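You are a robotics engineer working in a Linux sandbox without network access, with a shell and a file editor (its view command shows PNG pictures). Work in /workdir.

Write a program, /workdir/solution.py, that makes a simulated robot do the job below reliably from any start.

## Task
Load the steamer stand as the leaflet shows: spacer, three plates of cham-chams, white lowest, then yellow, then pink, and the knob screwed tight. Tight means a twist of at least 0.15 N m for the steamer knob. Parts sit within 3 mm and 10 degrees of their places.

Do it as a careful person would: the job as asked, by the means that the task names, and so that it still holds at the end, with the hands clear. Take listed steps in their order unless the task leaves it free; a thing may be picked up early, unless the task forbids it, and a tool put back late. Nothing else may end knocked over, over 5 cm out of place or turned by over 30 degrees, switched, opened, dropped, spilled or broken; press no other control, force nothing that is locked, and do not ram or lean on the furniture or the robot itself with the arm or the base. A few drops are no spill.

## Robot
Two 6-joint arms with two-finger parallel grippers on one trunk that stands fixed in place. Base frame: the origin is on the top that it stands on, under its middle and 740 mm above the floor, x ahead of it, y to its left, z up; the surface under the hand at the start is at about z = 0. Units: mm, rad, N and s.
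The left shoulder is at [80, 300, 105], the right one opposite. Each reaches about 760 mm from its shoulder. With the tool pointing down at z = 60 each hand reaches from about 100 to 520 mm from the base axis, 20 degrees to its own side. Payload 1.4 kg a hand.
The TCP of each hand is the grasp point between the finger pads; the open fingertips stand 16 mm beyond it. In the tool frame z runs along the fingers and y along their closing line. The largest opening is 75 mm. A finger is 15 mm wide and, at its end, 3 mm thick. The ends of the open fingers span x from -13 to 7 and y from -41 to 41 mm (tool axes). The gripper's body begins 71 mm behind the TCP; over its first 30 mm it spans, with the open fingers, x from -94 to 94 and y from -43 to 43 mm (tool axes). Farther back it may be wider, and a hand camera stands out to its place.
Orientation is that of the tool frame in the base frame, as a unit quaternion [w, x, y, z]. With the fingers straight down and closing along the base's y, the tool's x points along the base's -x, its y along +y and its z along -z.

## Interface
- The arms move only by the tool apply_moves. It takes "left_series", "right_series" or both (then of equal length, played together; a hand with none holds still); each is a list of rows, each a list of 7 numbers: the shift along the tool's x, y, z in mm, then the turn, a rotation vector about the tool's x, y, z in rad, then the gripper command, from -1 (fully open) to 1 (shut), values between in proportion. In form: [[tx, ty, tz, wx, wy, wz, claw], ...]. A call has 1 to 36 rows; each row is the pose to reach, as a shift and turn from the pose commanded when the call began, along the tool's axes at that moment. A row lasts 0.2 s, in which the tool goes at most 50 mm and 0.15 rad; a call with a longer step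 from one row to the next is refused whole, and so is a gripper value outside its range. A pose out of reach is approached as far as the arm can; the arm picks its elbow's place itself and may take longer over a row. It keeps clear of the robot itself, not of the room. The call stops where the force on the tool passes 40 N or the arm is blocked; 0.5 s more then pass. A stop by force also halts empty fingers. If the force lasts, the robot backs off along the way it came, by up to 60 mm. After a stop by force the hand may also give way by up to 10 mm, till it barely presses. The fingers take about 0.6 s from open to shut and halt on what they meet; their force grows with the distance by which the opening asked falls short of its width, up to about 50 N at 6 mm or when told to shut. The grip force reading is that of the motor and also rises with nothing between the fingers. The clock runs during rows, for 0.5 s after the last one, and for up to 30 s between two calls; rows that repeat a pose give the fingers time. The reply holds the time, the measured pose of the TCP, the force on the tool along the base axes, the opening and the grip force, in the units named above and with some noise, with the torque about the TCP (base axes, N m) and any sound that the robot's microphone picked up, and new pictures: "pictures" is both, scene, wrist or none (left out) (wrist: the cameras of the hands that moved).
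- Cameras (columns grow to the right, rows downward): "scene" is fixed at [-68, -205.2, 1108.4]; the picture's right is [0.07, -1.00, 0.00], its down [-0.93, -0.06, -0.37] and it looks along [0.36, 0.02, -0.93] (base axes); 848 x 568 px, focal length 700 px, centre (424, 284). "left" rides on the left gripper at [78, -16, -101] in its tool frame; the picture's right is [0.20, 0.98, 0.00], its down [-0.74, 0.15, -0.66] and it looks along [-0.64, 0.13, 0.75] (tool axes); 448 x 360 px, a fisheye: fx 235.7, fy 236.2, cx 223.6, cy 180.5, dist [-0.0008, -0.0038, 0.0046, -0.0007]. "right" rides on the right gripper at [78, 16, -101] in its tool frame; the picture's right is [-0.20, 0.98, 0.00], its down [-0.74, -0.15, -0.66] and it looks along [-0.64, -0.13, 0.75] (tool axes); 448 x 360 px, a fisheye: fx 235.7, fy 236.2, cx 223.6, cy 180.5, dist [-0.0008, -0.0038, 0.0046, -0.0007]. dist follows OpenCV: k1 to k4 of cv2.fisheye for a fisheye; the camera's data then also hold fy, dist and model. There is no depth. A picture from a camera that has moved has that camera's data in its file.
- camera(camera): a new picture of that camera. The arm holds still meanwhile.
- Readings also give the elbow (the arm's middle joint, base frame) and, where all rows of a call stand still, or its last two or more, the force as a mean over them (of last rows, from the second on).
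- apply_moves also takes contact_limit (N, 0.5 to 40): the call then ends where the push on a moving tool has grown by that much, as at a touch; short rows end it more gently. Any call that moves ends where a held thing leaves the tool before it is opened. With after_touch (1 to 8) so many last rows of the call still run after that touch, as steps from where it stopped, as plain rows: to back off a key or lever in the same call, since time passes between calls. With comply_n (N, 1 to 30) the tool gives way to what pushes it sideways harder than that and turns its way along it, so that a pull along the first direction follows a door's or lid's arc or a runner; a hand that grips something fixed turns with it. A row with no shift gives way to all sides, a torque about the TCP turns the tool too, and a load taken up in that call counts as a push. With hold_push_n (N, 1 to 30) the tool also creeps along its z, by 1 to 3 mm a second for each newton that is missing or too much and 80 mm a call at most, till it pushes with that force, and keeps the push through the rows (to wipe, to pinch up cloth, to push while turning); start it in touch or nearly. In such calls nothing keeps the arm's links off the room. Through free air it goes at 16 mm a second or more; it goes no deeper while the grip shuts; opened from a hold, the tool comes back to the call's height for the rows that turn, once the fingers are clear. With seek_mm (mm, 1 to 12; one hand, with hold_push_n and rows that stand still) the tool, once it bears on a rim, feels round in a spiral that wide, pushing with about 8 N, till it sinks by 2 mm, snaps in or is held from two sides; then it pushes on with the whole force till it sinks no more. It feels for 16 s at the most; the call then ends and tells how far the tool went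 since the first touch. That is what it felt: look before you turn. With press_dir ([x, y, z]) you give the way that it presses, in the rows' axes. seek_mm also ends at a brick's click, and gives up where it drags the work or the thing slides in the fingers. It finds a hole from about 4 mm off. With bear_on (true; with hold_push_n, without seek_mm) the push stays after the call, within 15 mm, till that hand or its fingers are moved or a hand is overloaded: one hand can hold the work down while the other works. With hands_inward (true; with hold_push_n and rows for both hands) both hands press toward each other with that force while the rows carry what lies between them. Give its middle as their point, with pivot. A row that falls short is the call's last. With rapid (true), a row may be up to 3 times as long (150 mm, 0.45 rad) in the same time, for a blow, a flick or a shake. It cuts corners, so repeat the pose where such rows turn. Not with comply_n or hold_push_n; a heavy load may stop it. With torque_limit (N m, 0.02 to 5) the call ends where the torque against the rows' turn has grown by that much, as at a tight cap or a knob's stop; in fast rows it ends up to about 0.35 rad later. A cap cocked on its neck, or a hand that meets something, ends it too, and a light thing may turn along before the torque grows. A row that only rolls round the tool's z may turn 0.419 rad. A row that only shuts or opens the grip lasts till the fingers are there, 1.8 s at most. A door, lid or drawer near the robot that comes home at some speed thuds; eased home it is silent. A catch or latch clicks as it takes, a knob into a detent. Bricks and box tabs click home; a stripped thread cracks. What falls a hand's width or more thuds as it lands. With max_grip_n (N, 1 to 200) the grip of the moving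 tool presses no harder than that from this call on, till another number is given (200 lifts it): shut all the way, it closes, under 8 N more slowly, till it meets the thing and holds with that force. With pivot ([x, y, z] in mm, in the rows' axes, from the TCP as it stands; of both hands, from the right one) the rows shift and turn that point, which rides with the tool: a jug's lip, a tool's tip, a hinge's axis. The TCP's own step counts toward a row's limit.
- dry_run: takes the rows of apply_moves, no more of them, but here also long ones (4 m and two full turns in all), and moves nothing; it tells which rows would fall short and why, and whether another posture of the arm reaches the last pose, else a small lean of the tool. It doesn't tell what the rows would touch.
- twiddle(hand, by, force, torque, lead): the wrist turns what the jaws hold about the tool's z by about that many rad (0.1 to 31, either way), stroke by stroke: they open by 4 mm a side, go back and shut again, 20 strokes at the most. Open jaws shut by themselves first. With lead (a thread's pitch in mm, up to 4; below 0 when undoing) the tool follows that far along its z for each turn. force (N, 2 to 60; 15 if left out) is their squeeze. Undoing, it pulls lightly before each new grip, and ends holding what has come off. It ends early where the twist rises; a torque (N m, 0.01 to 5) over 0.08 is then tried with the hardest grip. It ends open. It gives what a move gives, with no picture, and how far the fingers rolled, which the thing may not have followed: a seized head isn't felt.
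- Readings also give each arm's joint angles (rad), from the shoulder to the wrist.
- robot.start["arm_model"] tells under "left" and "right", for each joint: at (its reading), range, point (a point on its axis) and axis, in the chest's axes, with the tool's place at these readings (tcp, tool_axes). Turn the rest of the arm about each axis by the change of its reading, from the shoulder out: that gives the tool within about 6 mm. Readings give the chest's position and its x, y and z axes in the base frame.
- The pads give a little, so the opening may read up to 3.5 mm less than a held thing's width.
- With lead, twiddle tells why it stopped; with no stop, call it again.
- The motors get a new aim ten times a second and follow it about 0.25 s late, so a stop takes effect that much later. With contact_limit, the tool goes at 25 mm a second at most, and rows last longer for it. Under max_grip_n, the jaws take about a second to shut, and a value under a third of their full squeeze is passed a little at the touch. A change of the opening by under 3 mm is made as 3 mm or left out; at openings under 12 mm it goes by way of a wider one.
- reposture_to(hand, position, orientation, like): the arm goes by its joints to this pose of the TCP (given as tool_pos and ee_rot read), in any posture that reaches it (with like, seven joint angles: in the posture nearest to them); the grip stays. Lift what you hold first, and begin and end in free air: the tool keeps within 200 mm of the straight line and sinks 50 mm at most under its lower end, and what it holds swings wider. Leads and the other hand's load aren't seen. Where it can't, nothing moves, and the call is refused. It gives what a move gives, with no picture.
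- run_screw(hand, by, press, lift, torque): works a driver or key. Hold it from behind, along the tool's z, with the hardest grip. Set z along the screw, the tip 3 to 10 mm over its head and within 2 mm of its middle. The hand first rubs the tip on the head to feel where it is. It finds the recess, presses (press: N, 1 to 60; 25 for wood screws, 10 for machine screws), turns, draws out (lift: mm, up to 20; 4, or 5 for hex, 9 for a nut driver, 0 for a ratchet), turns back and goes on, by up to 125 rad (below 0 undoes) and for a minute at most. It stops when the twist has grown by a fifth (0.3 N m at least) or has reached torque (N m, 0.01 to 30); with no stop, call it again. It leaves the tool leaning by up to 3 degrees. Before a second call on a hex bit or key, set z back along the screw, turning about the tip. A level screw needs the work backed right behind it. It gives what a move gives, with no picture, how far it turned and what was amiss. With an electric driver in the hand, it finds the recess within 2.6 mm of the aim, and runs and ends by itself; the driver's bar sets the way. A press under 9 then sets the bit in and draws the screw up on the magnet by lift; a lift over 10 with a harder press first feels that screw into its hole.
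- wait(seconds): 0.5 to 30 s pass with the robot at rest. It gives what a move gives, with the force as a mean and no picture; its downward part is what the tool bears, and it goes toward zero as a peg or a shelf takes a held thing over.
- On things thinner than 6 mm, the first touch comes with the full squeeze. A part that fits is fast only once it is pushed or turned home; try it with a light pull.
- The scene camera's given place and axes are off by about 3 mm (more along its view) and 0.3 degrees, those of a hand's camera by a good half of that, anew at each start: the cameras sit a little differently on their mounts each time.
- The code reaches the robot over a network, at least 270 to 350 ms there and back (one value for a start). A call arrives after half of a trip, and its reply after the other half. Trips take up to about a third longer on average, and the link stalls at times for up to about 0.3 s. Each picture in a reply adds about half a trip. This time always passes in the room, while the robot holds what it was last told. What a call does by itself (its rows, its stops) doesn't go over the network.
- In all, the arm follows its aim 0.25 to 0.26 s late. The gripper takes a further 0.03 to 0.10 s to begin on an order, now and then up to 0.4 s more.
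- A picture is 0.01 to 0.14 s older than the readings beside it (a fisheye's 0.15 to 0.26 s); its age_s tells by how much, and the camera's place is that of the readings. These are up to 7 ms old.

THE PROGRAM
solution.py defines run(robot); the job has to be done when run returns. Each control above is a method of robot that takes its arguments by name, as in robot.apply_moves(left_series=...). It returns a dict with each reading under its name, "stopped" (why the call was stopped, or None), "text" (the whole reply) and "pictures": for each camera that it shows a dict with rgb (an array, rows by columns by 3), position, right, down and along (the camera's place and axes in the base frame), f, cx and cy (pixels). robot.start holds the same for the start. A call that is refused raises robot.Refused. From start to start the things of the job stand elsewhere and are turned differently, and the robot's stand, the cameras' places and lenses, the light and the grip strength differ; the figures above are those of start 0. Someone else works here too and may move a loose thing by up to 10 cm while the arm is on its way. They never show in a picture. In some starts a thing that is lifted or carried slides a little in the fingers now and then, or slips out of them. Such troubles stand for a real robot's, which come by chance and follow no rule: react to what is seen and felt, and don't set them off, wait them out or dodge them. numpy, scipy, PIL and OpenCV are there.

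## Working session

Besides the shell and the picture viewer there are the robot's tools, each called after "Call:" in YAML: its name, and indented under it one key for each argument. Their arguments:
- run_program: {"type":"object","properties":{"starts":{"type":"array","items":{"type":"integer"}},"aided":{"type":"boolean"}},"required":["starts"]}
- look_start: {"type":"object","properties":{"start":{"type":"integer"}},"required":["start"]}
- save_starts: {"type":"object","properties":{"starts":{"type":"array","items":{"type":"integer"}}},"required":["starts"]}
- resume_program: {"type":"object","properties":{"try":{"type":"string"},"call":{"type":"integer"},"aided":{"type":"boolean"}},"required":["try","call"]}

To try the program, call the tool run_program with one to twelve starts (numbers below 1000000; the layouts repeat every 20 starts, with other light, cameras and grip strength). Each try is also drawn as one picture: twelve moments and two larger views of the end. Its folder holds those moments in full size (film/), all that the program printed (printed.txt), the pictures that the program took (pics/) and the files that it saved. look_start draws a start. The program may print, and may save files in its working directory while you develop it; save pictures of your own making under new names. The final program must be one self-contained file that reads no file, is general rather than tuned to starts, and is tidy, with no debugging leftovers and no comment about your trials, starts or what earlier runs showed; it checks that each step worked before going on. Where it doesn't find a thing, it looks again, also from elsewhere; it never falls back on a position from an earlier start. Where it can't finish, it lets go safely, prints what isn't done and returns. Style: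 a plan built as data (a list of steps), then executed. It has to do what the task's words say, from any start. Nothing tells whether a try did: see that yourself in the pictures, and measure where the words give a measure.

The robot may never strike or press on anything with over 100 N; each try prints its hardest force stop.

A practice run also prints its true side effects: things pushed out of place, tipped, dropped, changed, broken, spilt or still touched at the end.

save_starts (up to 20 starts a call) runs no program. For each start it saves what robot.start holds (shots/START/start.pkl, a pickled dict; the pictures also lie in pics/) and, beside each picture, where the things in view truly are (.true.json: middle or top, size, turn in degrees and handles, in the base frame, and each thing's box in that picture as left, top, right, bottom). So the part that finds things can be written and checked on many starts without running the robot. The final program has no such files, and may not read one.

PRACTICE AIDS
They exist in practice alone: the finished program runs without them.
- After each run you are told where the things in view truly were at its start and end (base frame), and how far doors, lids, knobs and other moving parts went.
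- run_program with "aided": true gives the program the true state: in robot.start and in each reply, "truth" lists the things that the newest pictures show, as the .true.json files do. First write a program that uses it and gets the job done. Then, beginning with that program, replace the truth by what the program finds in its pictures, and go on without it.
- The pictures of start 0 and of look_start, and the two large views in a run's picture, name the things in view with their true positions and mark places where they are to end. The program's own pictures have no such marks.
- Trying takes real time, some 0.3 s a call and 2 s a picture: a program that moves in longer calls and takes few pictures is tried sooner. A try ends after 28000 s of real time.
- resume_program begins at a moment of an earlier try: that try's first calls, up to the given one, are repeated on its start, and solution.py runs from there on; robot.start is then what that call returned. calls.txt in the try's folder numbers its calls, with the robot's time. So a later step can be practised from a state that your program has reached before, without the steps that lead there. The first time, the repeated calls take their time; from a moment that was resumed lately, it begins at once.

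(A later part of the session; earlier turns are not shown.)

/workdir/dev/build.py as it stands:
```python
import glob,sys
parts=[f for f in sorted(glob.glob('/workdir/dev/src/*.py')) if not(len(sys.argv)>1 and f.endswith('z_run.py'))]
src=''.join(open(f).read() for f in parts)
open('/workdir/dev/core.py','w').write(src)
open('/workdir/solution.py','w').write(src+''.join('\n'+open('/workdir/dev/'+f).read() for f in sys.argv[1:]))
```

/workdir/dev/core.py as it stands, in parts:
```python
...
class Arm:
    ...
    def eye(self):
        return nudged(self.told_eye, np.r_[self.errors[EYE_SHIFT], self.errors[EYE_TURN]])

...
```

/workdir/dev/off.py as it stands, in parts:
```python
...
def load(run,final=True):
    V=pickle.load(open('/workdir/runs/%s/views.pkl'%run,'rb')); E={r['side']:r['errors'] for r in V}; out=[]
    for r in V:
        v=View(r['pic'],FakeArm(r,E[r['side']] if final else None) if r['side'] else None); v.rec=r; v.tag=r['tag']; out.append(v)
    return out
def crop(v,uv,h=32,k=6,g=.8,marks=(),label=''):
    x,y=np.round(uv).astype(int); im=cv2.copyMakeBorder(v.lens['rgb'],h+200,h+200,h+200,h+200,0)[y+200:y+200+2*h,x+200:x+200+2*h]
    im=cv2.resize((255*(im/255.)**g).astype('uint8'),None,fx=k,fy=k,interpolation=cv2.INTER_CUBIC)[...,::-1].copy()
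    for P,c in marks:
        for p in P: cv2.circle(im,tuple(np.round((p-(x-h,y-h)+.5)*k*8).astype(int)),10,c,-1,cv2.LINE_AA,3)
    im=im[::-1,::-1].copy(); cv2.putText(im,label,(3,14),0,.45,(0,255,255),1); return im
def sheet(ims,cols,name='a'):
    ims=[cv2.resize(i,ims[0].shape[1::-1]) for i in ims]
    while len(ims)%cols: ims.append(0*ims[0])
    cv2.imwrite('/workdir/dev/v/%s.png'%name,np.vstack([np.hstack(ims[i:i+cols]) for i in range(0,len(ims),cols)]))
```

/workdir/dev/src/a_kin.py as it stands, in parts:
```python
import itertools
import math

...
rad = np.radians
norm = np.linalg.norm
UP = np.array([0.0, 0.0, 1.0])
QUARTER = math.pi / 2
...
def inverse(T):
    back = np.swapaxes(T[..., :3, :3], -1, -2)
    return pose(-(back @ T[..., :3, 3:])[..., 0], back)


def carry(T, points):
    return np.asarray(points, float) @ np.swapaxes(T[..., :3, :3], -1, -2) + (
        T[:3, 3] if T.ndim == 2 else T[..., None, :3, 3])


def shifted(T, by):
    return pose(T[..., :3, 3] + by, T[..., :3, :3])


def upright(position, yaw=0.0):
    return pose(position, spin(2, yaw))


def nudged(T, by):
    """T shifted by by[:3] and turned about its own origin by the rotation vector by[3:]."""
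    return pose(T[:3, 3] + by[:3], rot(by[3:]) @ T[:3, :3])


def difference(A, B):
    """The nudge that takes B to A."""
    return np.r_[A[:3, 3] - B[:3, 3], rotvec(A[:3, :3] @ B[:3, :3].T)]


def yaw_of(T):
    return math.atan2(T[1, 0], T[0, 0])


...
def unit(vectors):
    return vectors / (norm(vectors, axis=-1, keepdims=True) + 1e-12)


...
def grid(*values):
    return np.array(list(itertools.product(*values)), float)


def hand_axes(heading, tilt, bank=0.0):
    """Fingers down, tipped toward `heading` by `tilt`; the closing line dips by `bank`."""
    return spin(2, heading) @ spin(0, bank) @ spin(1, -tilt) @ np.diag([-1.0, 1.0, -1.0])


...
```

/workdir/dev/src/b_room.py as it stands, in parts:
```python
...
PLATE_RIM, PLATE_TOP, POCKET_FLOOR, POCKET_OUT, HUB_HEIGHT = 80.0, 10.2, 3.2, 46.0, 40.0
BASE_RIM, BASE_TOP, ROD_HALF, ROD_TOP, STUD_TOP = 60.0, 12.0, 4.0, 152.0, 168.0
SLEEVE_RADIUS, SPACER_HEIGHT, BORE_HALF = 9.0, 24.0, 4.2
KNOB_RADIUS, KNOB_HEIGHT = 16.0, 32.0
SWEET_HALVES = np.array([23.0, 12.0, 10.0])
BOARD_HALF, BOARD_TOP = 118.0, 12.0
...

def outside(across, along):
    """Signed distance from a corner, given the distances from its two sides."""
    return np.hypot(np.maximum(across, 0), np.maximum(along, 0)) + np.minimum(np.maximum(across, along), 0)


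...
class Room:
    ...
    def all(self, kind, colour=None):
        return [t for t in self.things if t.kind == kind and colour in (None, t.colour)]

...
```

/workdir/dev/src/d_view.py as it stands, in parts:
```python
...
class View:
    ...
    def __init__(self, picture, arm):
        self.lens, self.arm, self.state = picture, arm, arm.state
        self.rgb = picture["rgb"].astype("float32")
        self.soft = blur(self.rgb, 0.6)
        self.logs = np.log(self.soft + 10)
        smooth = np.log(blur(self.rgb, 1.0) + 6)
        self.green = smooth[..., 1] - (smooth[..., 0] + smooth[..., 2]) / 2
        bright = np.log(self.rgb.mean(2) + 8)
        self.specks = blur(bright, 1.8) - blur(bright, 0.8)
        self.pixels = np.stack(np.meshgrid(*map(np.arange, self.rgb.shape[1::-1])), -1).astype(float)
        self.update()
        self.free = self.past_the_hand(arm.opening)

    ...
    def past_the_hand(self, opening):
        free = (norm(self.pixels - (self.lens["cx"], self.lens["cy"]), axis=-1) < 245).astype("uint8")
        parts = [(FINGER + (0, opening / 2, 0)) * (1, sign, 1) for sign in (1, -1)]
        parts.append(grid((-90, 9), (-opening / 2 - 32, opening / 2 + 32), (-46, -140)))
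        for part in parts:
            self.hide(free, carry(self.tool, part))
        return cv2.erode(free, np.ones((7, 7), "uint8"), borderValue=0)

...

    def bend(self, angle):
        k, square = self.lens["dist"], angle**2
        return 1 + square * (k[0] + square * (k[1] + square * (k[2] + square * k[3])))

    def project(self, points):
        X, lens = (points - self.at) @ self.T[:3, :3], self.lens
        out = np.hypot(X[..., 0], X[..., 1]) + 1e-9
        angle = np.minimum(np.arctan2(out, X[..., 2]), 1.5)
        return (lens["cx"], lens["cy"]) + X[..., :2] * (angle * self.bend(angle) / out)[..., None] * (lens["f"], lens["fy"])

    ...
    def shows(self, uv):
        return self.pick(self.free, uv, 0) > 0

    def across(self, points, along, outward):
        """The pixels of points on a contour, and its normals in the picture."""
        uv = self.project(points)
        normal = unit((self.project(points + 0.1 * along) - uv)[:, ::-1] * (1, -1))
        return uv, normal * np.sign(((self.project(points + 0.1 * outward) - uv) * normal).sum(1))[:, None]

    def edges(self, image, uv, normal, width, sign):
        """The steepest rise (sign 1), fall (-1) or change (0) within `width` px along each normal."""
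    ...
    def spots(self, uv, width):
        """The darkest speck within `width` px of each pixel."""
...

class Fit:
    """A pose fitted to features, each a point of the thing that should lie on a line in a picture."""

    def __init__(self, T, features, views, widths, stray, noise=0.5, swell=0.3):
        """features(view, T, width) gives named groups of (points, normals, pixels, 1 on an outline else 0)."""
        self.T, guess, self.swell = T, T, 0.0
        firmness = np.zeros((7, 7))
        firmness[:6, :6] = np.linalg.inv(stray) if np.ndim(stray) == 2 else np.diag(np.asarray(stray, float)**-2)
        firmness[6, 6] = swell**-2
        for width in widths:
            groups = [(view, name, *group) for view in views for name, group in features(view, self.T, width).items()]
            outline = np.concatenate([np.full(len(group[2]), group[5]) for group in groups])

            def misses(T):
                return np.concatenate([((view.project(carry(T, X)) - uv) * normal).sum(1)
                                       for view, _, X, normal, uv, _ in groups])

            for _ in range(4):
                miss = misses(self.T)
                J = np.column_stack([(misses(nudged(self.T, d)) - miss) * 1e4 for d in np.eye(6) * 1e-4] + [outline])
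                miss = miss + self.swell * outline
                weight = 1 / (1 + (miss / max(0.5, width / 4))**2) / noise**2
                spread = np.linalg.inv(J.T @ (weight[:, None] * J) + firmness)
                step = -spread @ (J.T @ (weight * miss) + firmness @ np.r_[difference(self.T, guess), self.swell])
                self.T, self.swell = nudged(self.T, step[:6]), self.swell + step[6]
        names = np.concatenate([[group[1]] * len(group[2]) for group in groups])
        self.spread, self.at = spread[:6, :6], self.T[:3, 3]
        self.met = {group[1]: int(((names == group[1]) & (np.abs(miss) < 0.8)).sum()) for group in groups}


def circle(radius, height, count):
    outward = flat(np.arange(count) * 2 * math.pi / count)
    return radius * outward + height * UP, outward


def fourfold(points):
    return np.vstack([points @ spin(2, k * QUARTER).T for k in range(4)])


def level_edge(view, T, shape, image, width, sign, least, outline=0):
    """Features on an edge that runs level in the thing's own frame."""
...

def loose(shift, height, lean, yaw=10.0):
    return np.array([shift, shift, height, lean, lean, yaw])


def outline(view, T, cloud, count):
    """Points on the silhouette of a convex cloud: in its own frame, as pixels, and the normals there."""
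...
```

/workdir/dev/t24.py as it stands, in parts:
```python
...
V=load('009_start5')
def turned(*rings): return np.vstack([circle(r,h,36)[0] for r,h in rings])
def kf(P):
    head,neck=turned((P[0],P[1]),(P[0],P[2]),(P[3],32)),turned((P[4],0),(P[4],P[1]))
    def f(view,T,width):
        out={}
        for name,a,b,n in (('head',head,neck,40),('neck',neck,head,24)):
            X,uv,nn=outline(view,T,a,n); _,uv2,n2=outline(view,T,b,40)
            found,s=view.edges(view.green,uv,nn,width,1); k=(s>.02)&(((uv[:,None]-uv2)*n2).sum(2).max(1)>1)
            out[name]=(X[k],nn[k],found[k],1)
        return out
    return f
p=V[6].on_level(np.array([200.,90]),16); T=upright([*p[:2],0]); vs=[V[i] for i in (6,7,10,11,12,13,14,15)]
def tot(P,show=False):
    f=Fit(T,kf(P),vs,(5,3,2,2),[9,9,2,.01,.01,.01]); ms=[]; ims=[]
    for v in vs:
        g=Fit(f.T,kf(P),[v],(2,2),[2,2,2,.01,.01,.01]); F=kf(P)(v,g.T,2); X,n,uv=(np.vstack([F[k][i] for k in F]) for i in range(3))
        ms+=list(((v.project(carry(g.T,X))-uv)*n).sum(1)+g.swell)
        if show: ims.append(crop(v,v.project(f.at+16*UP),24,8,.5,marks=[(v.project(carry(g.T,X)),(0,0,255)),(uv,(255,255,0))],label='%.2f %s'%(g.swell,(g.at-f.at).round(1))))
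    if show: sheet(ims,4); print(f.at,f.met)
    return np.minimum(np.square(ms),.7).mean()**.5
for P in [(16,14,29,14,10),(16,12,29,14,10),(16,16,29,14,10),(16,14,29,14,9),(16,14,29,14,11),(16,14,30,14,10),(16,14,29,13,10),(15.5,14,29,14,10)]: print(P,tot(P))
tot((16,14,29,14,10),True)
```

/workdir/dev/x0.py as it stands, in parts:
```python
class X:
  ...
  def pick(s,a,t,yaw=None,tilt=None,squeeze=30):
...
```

View /workdir/dev/v/a.png

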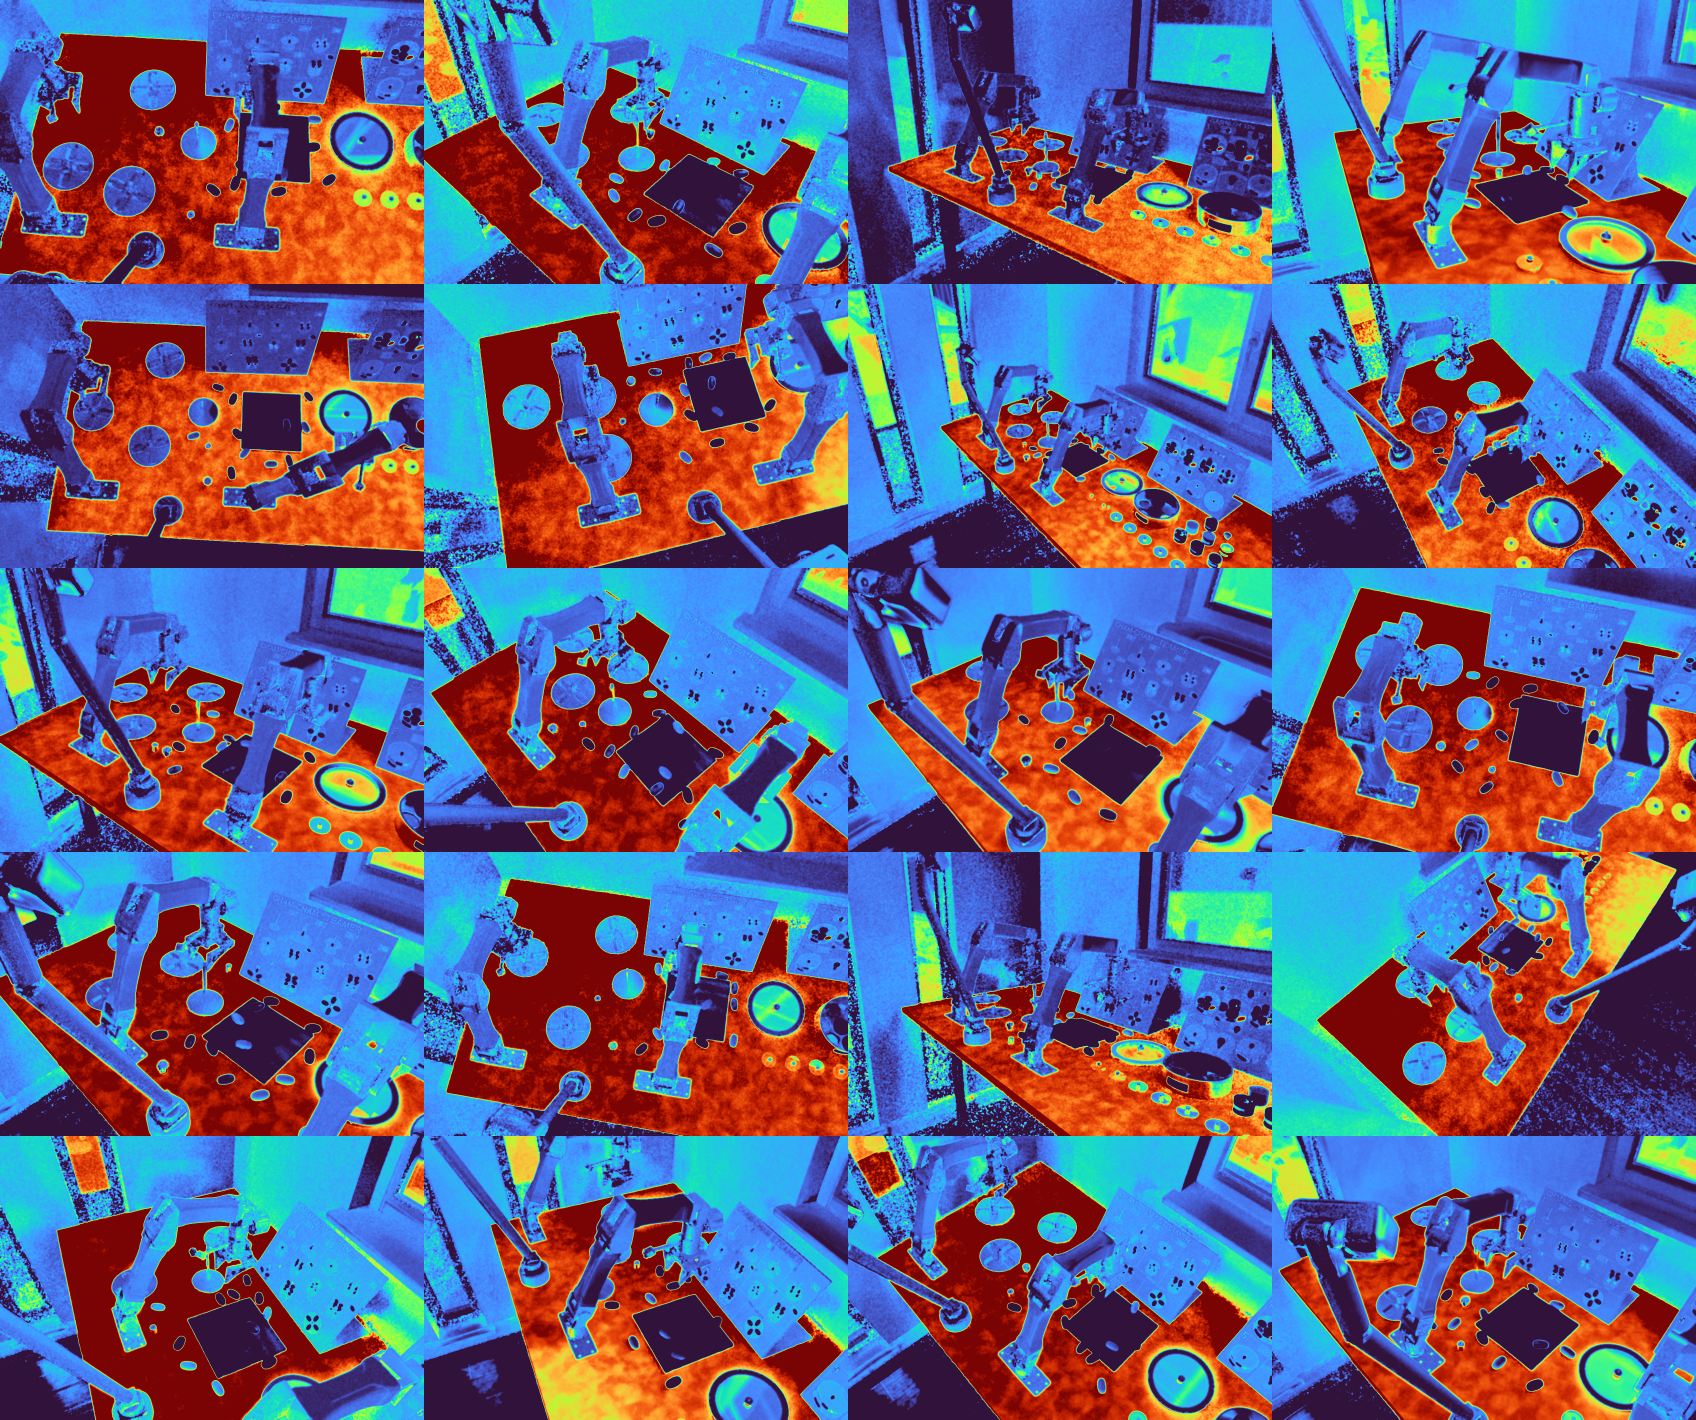

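```bash
cd /workdir/dev; cp -r src src_bak1; python3 - <<'E'
import re
s=open('src/d_view.py').read()
s=s.replace('''        self.green = smooth[..., 1] - (smooth[..., 0] + smooth[..., 2]) / 2
''','''        self.green = smooth[..., 1] - np.maximum(smooth[..., 0], (smooth[..., 0] + smooth[..., 2]) / 2)
''')
s=s.replace('''        self.pixels = np.stack(np.meshgrid(*map(np.arange, self.rgb.shape[1::-1])), -1).astype(float)
''','')
s=s.replace('''        free = (norm(self.pixels - (self.lens["cx"], self.lens["cy"]), axis=-1) < 245).astype("uint8")
''','''        rows, columns = np.indices(self.green.shape)
        free = (np.hypot(columns - self.lens["cx"], rows - self.lens["cy"]) < 245).astype("uint8")
''')
s=s.replace('''    def bend(self, angle):''','''    def without(self, things):
        """The same view with these things masked out."""
        view = copy.copy(self)
        view.free = self.free.copy()
        for thing in things:
            cloud = carry(thing.T, CLOUDS[thing.kind] * 1.12)
            cv2.fillConvexPoly(view.free, cv2.convexHull(self.project(cloud).astype("int32")), 0)
        return view

    def bend(self, angle):''')
s=s.replace('''    def across(self''','''    def overhead(self, points, steepest=25):
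        """The pixels of points on the table, and which of them show from at least that many degrees above."""
        uv = self.project(points)
        return uv, self.shows(uv) & (unit(self.at - points)[..., 2] > math.sin(rad(steepest)))

    def across(self''')
a=s.index('def circle('); b=s.index('def fourfold(')
circle=s[a:b]; s=s[:a]+s[b:]
s=s.replace('''def loose(shift''','''def silhouette(view, T, cloud, count, image, width, sign, least):
    """Features on the outline of a convex cloud."""
    X, uv, normal = outline(view, T, cloud, count)
    found, strength = view.edges(image, uv, normal, width, sign)
    keep = strength > least
    return X[keep], normal[keep], found[keep], 1


def loose(shift''')
open('src/d_view.py','w').write(s)
s=open('src/a_kin.py').read()
s=s.replace('import itertools\n','import copy\nimport itertools\n').replace('def hand_axes(',circle+'def hand_axes(')
open('src/a_kin.py','w').write(s)
s=open('src/b_room.py').read()
s=s.replace('''def outside(across''','''def turned(*rings):
    """Points on a round part, from rings of (radius, height)."""
    return np.vstack([circle(radius, height, 36)[0] for radius, height in rings])


def sweet_cloud():
    """Points on a cham-cham, a blunt ellipsoid."""
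    along, around = grid(np.linspace(-QUARTER, QUARTER, 29), np.arange(28) * math.pi / 14).T
    way = np.c_[np.sin(along), np.cos(along) * np.cos(around), np.cos(along) * np.sin(around)]
    return way / norm(np.c_[way[:, 0], norm(way[:, 1:], 2.3, axis=1)], 2.5, axis=1)[:, None] * SWEET_HALVES


CLOUDS = {
    "sweet": sweet_cloud(),
    "spacer": turned((SLEEVE_RADIUS, 0), (SLEEVE_RADIUS, SPACER_HEIGHT)),
    "knob": turned((15.5, 15.5), (15.5, 29), (13, KNOB_HEIGHT)),
    "neck": turned((9.5, 0), (9.5, 15.5)),
    "plate": turned((PLATE_RIM, PLATE_TOP), (SLEEVE_RADIUS, HUB_HEIGHT)),
}


def outside(across''').replace('''}


def turned(''','''}


def turned(''')
open('src/b_room.py','w').write(s)
E
cat > src/e_parts.py <<'E'


# ---------------------------------------------------------------- each kind of thing in a picture

DOTS = fourfold(grid(45.85 + 7.98 * np.arange(-2, 3), (-4.5, 4.5), [POCKET_FLOOR]))
BASE_FACE = (58.1, 8.0)
QUARTER_TURNS = rad(np.arange(-45, 45, 0.5))


def square(half, height, count, share):
    """Points along the middle `share` of a square's sides, and the way out from each."""
    return (fourfold(grid([half], np.linspace(-half, half, count) * share, [height])),
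            fourfold(np.tile([1.0, 0, 0], (count, 1))))


def seek_disc(view, T, radius, height, doubt):
    """T shifted by up to `doubt` so that a disc lies on something that stands out from the green table."""
    steps = np.arange(-doubt, doubt + 1, 3)
    shifts = grid(steps, steps, np.arange(-2, 3) * doubt / 5)
    X, outward = circle(radius, height, 60)
    X, outward = carry(T, X), outward @ T[:3, :3].T
    normal = view.across(X, np.cross(T[:3, 2], outward), outward)[1]
    uv = view.project(X + shifts[:, None])
    seen = view.shows(uv)
    step = np.clip(view.pick(view.green, uv + 2.5 * normal) - view.pick(view.green, uv - 2.5 * normal), -0.15, 0.15)
    return shifted(T, shifts[((step * seen).sum(1) / (seen.sum(1) + 10)).argmax()])


def disc_edge(view, T, radius, height, width):
    image, least = (view.logs[..., 2], 0.03) if width > 3 else (view.soft[..., 2], 2)
    return level_edge(view, T, circle(radius, height, 120), image, width, -1, least, 1)


def bore_edge(view, T, height, width):
    return level_edge(view, T, square(BORE_HALF, height, 5, 0.6), view.soft[..., 1], width, 1, 6)


def plate_rim(view, T, width):
    return {"rim": disc_edge(view, T, PLATE_RIM, PLATE_TOP, max(width, 2.5))}


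def plate_features(view, T, width):
    found, depth = view.spots(view.project(carry(T, DOTS)), min(width, 2))
    keep = depth > 0.008
    dots = np.repeat(DOTS[keep], 2, 0), np.tile(np.eye(2), (keep.sum(), 1)), np.repeat(found[keep], 2, 0), 0
    return plate_rim(view, T, width) | {"dots": dots}


def plate_turned(view, T):
    """T turned about its axis so that the rows of steam holes fall on dark specks."""
    turns = T @ upright((0, 0, 0), QUARTER_TURNS)
    uv = view.project(carry(turns, DOTS))[:, None] + grid(*[range(-3, 4)] * 2)[:, None]
    return turns[(np.clip(view.pick(view.specks, uv), -0.05, 0.04) * view.shows(uv)).mean(2).max(1).argmax()]


def fit_plate(view, T, stray):
    """The fit tells the plate's turn only where its steam holes show."""
    if stray[0] > 3:
        T = seek_disc(view, T, PLATE_RIM, PLATE_TOP, stray[0])
    rim = Fit(T, plate_rim, view, (7, 4, 2.5), np.r_[stray[:5], 0.01])
    if rim.met["rim"] < 30:
        return None
    fit = Fit(plate_turned(view, rim.T), plate_features, view, (2, 1.5, 1.25), np.r_[stray[:5], 10])
    return fit if fit.met["rim"] >= 30 and fit.met["dots"] >= 20 else rim.turn_unknown()


def rod_line(view, T, width):
    """Features for the axis of the rod above the spacer: the best pair of edges, whichever way it is turned."""
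    side = np.cross(T[:3, 2], unit((view.at - T[:3, 3]) * (1, 1, 0)))
    share, offsets = np.linspace(0, 1, 36), np.arange(-width - 7, width + 7.01, 0.125)
    X = np.interp(share, (0, 1), (BASE_TOP + SPACER_HEIGHT + 8, ROD_TOP - 3))[:, None] * UP
    uv = view.project(carry(T, X)[:, None] + offsets[:, None] * side)
    seen = view.shows(uv).all(1)
    strip = ndimage.uniform_filter1d(view.pick(view.logs, uv), 3, axis=0)
    slope = norm(np.gradient(ndimage.gaussian_filter1d(strip, 2, axis=1), axis=1), axis=2) * 8
    slope = np.sqrt(slope + 0.01) * seen[:, None]
    ends = grid(*[np.arange(-width, width + 0.01, 0.25)] * 2)
    shifts = ends[:, :1] * (1 - share) + ends[:, 1:] * share
    index = np.round((shifts + width) * 8).astype(int)[..., None] + np.arange(113)
    profile, halves = slope[np.arange(len(X))[:, None], index].mean(1), np.arange(32, 46)
    score = np.minimum(profile[:, 56 - halves], profile[:, 56 + halves]).max(1) + 0.5 * (
        profile[:, 56 - halves] + profile[:, 56 + halves]).max(1)
    best = score.argmax()
    plain = seen.mean() > 0.5 and np.abs(ends[best]).max() < width and score[best] > 2.6 * np.median(slope[seen]) * seen.mean()
    keep = np.flatnonzero(seen & plain)[::3]
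    uv, normal = view.across(carry(T, X[keep]) + shifts[best, keep, None] * side, T[:3, 2], side)
    return X[keep], normal, uv, 0


def stand_base(view, T, width):
    return {"rim": disc_edge(view, T, *BASE_FACE, width)}


def stand_features(view, T, width):
    return stand_base(view, T, 2.5) | {"rod": rod_line(view, T, width)}


def fit_stand(view, T, stray):
    """The stand without plates."""
    if stray[0] > 3:
        T = seek_disc(view, T, *BASE_FACE, stray[0])
    stray = np.r_[stray[:5], 0.01]
    rim = Fit(T, stand_base, view, (7, 4, 2.5), stray, swell=0.5)
    if rim.met["rim"] < 40:
        return None
    fit = Fit(rim.T, stand_features, view, (7, 2), stray, swell=0.5)
    return fit.turn_unknown() if fit.met["rim"] >= 40 else None


def spacer_features(view, T, width):
    top = level_edge(view, T, circle(SLEEVE_RADIUS, SPACER_HEIGHT, 28), view.soft, width, 0, 4, 1)
    return {"top": top, "bore": bore_edge(view, T, SPACER_HEIGHT, width),
            "side": silhouette(view, T, CLOUDS["spacer"], 24, view.logs, width, 0, 0.04)}


def fit_spacer(view, T, stray):
    """First the black square of its bore is sought, at every turn."""
    steps = np.arange(-8, 8.1, 1) * min(stray[0], 10) / 8
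    tries = shifted(T @ upright((0, 0, 0), QUARTER_TURNS[::15, None]), grid(steps, steps, [0])).reshape(-1, 4, 4)
    inner, outer = (view.pick(view.logs[..., 1], view.project(carry(tries, square(half, SPACER_HEIGHT, 4, share)[0])))
                    for half, share in ((2.8, 0.9), (5.8, 0.75)))
    fit = Fit(tries[(outer - inner).mean(1).argmax()], spacer_features, view, (2, 1.5, 1.5), np.r_[stray[:5], 0.3])
    return fit if fit.met["bore"] >= 10 and fit.met["top"] >= 11 else None


def knob_features(view, T, width):
    features = {}
    for part, other, count in (("knob", "neck", 40), ("neck", "knob", 24)):
        X, normal, found, _ = silhouette(view, T, CLOUDS[part], count, view.tints, width, 0, 0.03)
        _, uv, outward = outline(view, T, CLOUDS[other], 30)
        keep = ((view.project(carry(T, X))[:, None] - uv) * outward).sum(2).max(1) > 1
        features[part] = X[keep], normal[keep], found[keep], 1
    return features


def fit_knob(view, T, stray):
    T = seek_outline(view, T, "knob", stray[0], [0], view.green)
    fit = Fit(T, knob_features, view, (3, 2, 1.5), np.r_[stray[:5], 0.01], swell=0.5)
    return fit.turn_unknown() if fit.met["knob"] + fit.met["neck"] >= 16 else None


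def seek_outline(view, T, kind, doubt, turns, image):
    """T shifted by up to `doubt` and turned so that `image` rises outward all round the thing."""
    if doubt <= 3:
        return T
    steps = np.linspace(-doubt, doubt, 2 * int(doubt / 2.5) + 1)
    shifts, tries = grid(steps, steps, [0]), []
    for turn in turns:
        turned_T = T @ upright((0, 0, 0), turn)
        X, _, normal = outline(view, turned_T, CLOUDS[kind], 28)
        uv = view.project(carry(turned_T, X) + shifts[:, None])
        step = view.pick(image, uv + 2 * normal) - view.pick(image, uv - 2 * normal)
        score = (np.tanh(step / 0.4) * view.shows(uv)).sum(1)
        tries.append((score.max(), shifted(turned_T, shifts[score.argmax()])))
    return max(tries, key=lambda scored: scored[0])[1]


def sweet_features(view, T, width):
    return {"outline": silhouette(view, T, CLOUDS["sweet"], 48, view.soft[..., 0], width, -1, 3)}


def fit_sweet(view, T, stray):
    turns = rad(np.arange(-90, 90, 15)) if stray[5] > 0.5 else [0]
    T = seek_outline(view, T, "sweet", stray[0], turns, -view.logs[..., 0])
    fit = Fit(T, sweet_features, view, (3, 2, 1.5), stray)
    return fit if fit.met["outline"] >= 26 else None


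def inner_colour(view, T, kind):
    """The median log colour within a thing's outline."""
    cloud = CLOUDS[kind]
    uv = view.project(carry(T, cloud.mean(0) + 0.7 * (cloud[::3] - cloud.mean(0))))
    return np.median(view.pick(view.logs, uv), axis=0)


def sweet_colour(view, T):
    red, green, blue = inner_colour(view, T, "sweet")
    return "yellow" if green - blue > 0.25 else "pink" if red - green > 0.04 else "white"


def board_features(view, T, width):
    X, outward = square(BOARD_HALF, BOARD_TOP, 20, 0.92)
    X[:, 2] *= ((carry(inverse(T), view.at) - X) * outward).sum(1) < 0
    return {"edge": level_edge(view, T, (X, outward), view.green, width, 1, 0.04)}


def fit_board(view, T, stray):
    fit = Fit(T, board_features, view, (6, 3, 2), stray)
    return fit if fit.met["edge"] >= 28 else None


FITS = {"plate": fit_plate, "stand": fit_stand, "spacer": fit_spacer, "knob": fit_knob, "sweet": fit_sweet,
        "board": fit_board}
E
python3 - <<'E'
s=open('/workdir/dev/src/d_view.py').read()
a=s.index('class Fit:'); b=s.index('def fourfold(')
s=s[:a]+'''class Fit:
    """A pose fitted to features, each a point of the thing that should lie on a line in the picture."""

    def __init__(self, T, features, view, widths, stray, swell=0.3, noise=0.5):
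        """features(view, T, width) gives named groups of (points, normals, pixels, 1 on an outline else 0).
        `stray` is how far the guess T may be off; outlines may all lie `swell` px farther out or in."""
        guess, firmness, swell = T, np.diag(np.r_[stray, swell]**-2.0), 0.0
        for width in widths:
            groups = features(view, T, width)
            X, normal, uv = (np.concatenate([group[k] for group in groups.values()]) for k in range(3))
            names = np.concatenate([[name] * len(group[0]) for name, group in groups.items()])
            outer = np.concatenate([[group[3]] * len(group[0]) for group in groups.values()])
            for _ in range(4):
                near = np.array([T] + [nudged(T, step) for step in np.eye(6) * 1e-4])
                misses = ((view.project(carry(near, X)) - uv) * normal).sum(-1)
                miss, J = misses[0] + swell * outer, np.c_[(misses[1:] - misses[0]).T * 1e4, outer]
                weight = 1 / (1 + (miss / max(0.5, width / 4))**2) / noise**2
                spread = np.linalg.inv(J.T @ (weight[:, None] * J) + firmness)
                step = -spread @ (J.T @ (weight * miss) + firmness @ np.r_[difference(T, guess), swell])
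                T, swell = nudged(T, step[:6]), swell + step[6]
        self.T, self.at, self.spread, self.swell, self.turn_known = T, T[:3, 3], spread[:6, :6], swell, True
        self.met = {name: int((np.abs(miss[np.flatnonzero(names.astype(str) == name)]) < 0.8).sum()) for name in groups}

    def turn_unknown(self):
        self.spread[5, 5], self.turn_known = 100.0, False
        return self


'''+s[b:]
s=s.replace('''        bright = np.log''','''        self.tints = np.dstack([self.logs[..., 1], 2 * self.green])
        bright = np.log''')
open('/workdir/dev/src/d_view.py','w').write(s)
E
python3 build.py dbg.py x0.py; cat > t28.py <<'E'
exec(open('/workdir/dev/off.py').read())
import time
V=load('009_start5'); W=load('013_start5'); ims=[]
FE={'spacer':spacer_features,'knob':knob_features,'sweet':sweet_features}
def show(v,kind,T,stray,lab=''):
    t0=time.time(); f=FITS[kind](v,T,stray); dt=time.time()-t0
    if not f: ims.append(crop(v,v.project(T[:3,3]+12*UP),28,4,.6,label=lab+' none')); return
    F=FE[kind](v,f.T,1.5); X,n,uv=(np.vstack([F[k][i] for k in F]) for i in range(3))
    print(lab,kind,f.at,round(math.degrees(yaw_of(f.T))),f.met,round(f.swell,2),'%.2fs'%dt)
    ims.append(crop(v,v.project(f.at+12*UP),28 if norm(v.at-f.at)>150 else 56,4 if norm(v.at-f.at)>150 else 2,.6,marks=[(v.project(carry(f.T,X)),(0,0,255)),(uv,(255,255,0))],label=lab))
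for i in (0,1,2,3,4,6,8): show(V[i],'spacer',upright([341,188,0]),loose(8,.5,.02),str(i))
for i in (9,10,11,12): show(V[i],'spacer',V[i].tool@V[i].rec['held'][2],loose(2,2,.1),str(i))
for i in (6,7,10,12,14,15,22): show(V[i],'knob',upright([473,135,0]),loose(8,.5,.02),str(i))
for i in (0,1): show(W[i],'knob',upright([473,135,0]),loose(8,.5,.02),'w%d'%i)
for i in (2,3,4,5): show(W[i],'knob',W[i].tool@W[i].rec['held'][2],loose(2,2,.1),'w%d'%i)
sheet(ims,8)
for i in (5,6,7,8,9,10,12,13,14,15):
    f=fit_stand(V[i],upright([362,64,0]),loose(9,9,.03)); print(i,f and (f.at,np.degrees(f.T[:2,2]),f.met))
E
python3 t28.py
```

```text
2 spacer [339.05 189.75  -0.06] -36 {'top': 27, 'bore': 18, 'side': 20} 0.58 0.02s
3 spacer [338.73 190.89   0.03] -38 {'top': 26, 'bore': 20, 'side': 15} 0.53 0.02s
6 spacer [338.58 190.35  -0.02] -38 {'top': 25, 'bore': 20, 'side': 19} 0.49 0.01s
8 spacer [338.82 191.27   0.09] -36 {'top': 21, 'bore': 20, 'side': 19} 0.55 0.01s
6 knob [478.27 132.32  -0.06] 0 {'knob': 26, 'neck': 10} -0.44 0.01s
7 knob [477.98 131.36   0.03] 0 {'knob': 26, 'neck': 10} -0.09 0.01s
10 knob [476.4  130.99  -0.01] 0 {'knob': 30, 'neck': 7} -0.23 0.01s
12 knob [478.44 131.85   0.05] 0 {'knob': 24, 'neck': 11} 0.08 0.01s
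14 knob [478.   130.86   0.03] 0 {'knob': 24, 'neck': 9} -0.02 0.01s
15 knob [477.92 132.67  -0.04] 0 {'knob': 18, 'neck': 10} -0.52 0.00s
22 knob [477.74 131.71   0.02] 0 {'knob': 27, 'neck': 7} -0.01 0.01s
w0 knob [478.21 131.09  -0.01] 0 {'knob': 16, 'neck': 7} -0.04 0.01s
w1 knob [478.2  130.68  -0.09] 0 {'knob': 19, 'neck': 8} -0.13 0.01s
w2 knob [477.18 132.08  43.68] 0 {'knob': 9, 'neck': 9} -0.1 0.00s
w3 knob [358.1   68.31 181.61] -113 {'knob': 10, 'neck': 10} 0.08 0.00s
w4 knob [358.99  67.56 173.5 ] -93 {'knob': 9, 'neck': 8} -0.2 0.00s
w5 knob [359.18  68.89 161.32] -93 {'knob': 9, 'neck': 10} -0.04 0.00s
5 (array([360.17,  68.3 ,   0.95]), array([-0.11, -0.12]), {'rim': 85, 'rod': 12})
6 (array([359.76,  67.1 ,  -0.12]), array([-0.33,  0.12]), {'rim': 64, 'rod': 12})
7 (array([359.36,  67.92,   0.15]), array([0.1 , 0.62]), {'rim': 69, 'rod': 0})
8 (array([356.18,  70.93,  -0.15]), array([-1.95,  1.43]), {'rim': 92, 'rod': 12})
9 (array([356.9 ,  70.81,  -0.53]), array([-2.13,  1.47]), {'rim': 100, 'rod': 12})
10 (array([358.6 ,  67.43,   0.76]), array([0.22, 0.63]), {'rim': 54, 'rod': 9})
12 (array([359.96,  67.59,  -0.06]), array([-0.05,  0.42]), {'rim': 90, 'rod': 0})
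13 (array([358.43,  68.12,   0.54]), array([-1.35,  0.4 ]), {'rim': 61, 'rod': 7})
14 (array([359.17,  67.88,   0.69]), array([-0.47, -0.2 ]), {'rim': 118, 'rod': 6})
15 (array([359.78,  66.94,   0.97]), array([1. , 0.3]), {'rim': 117, 'rod': 9})
```

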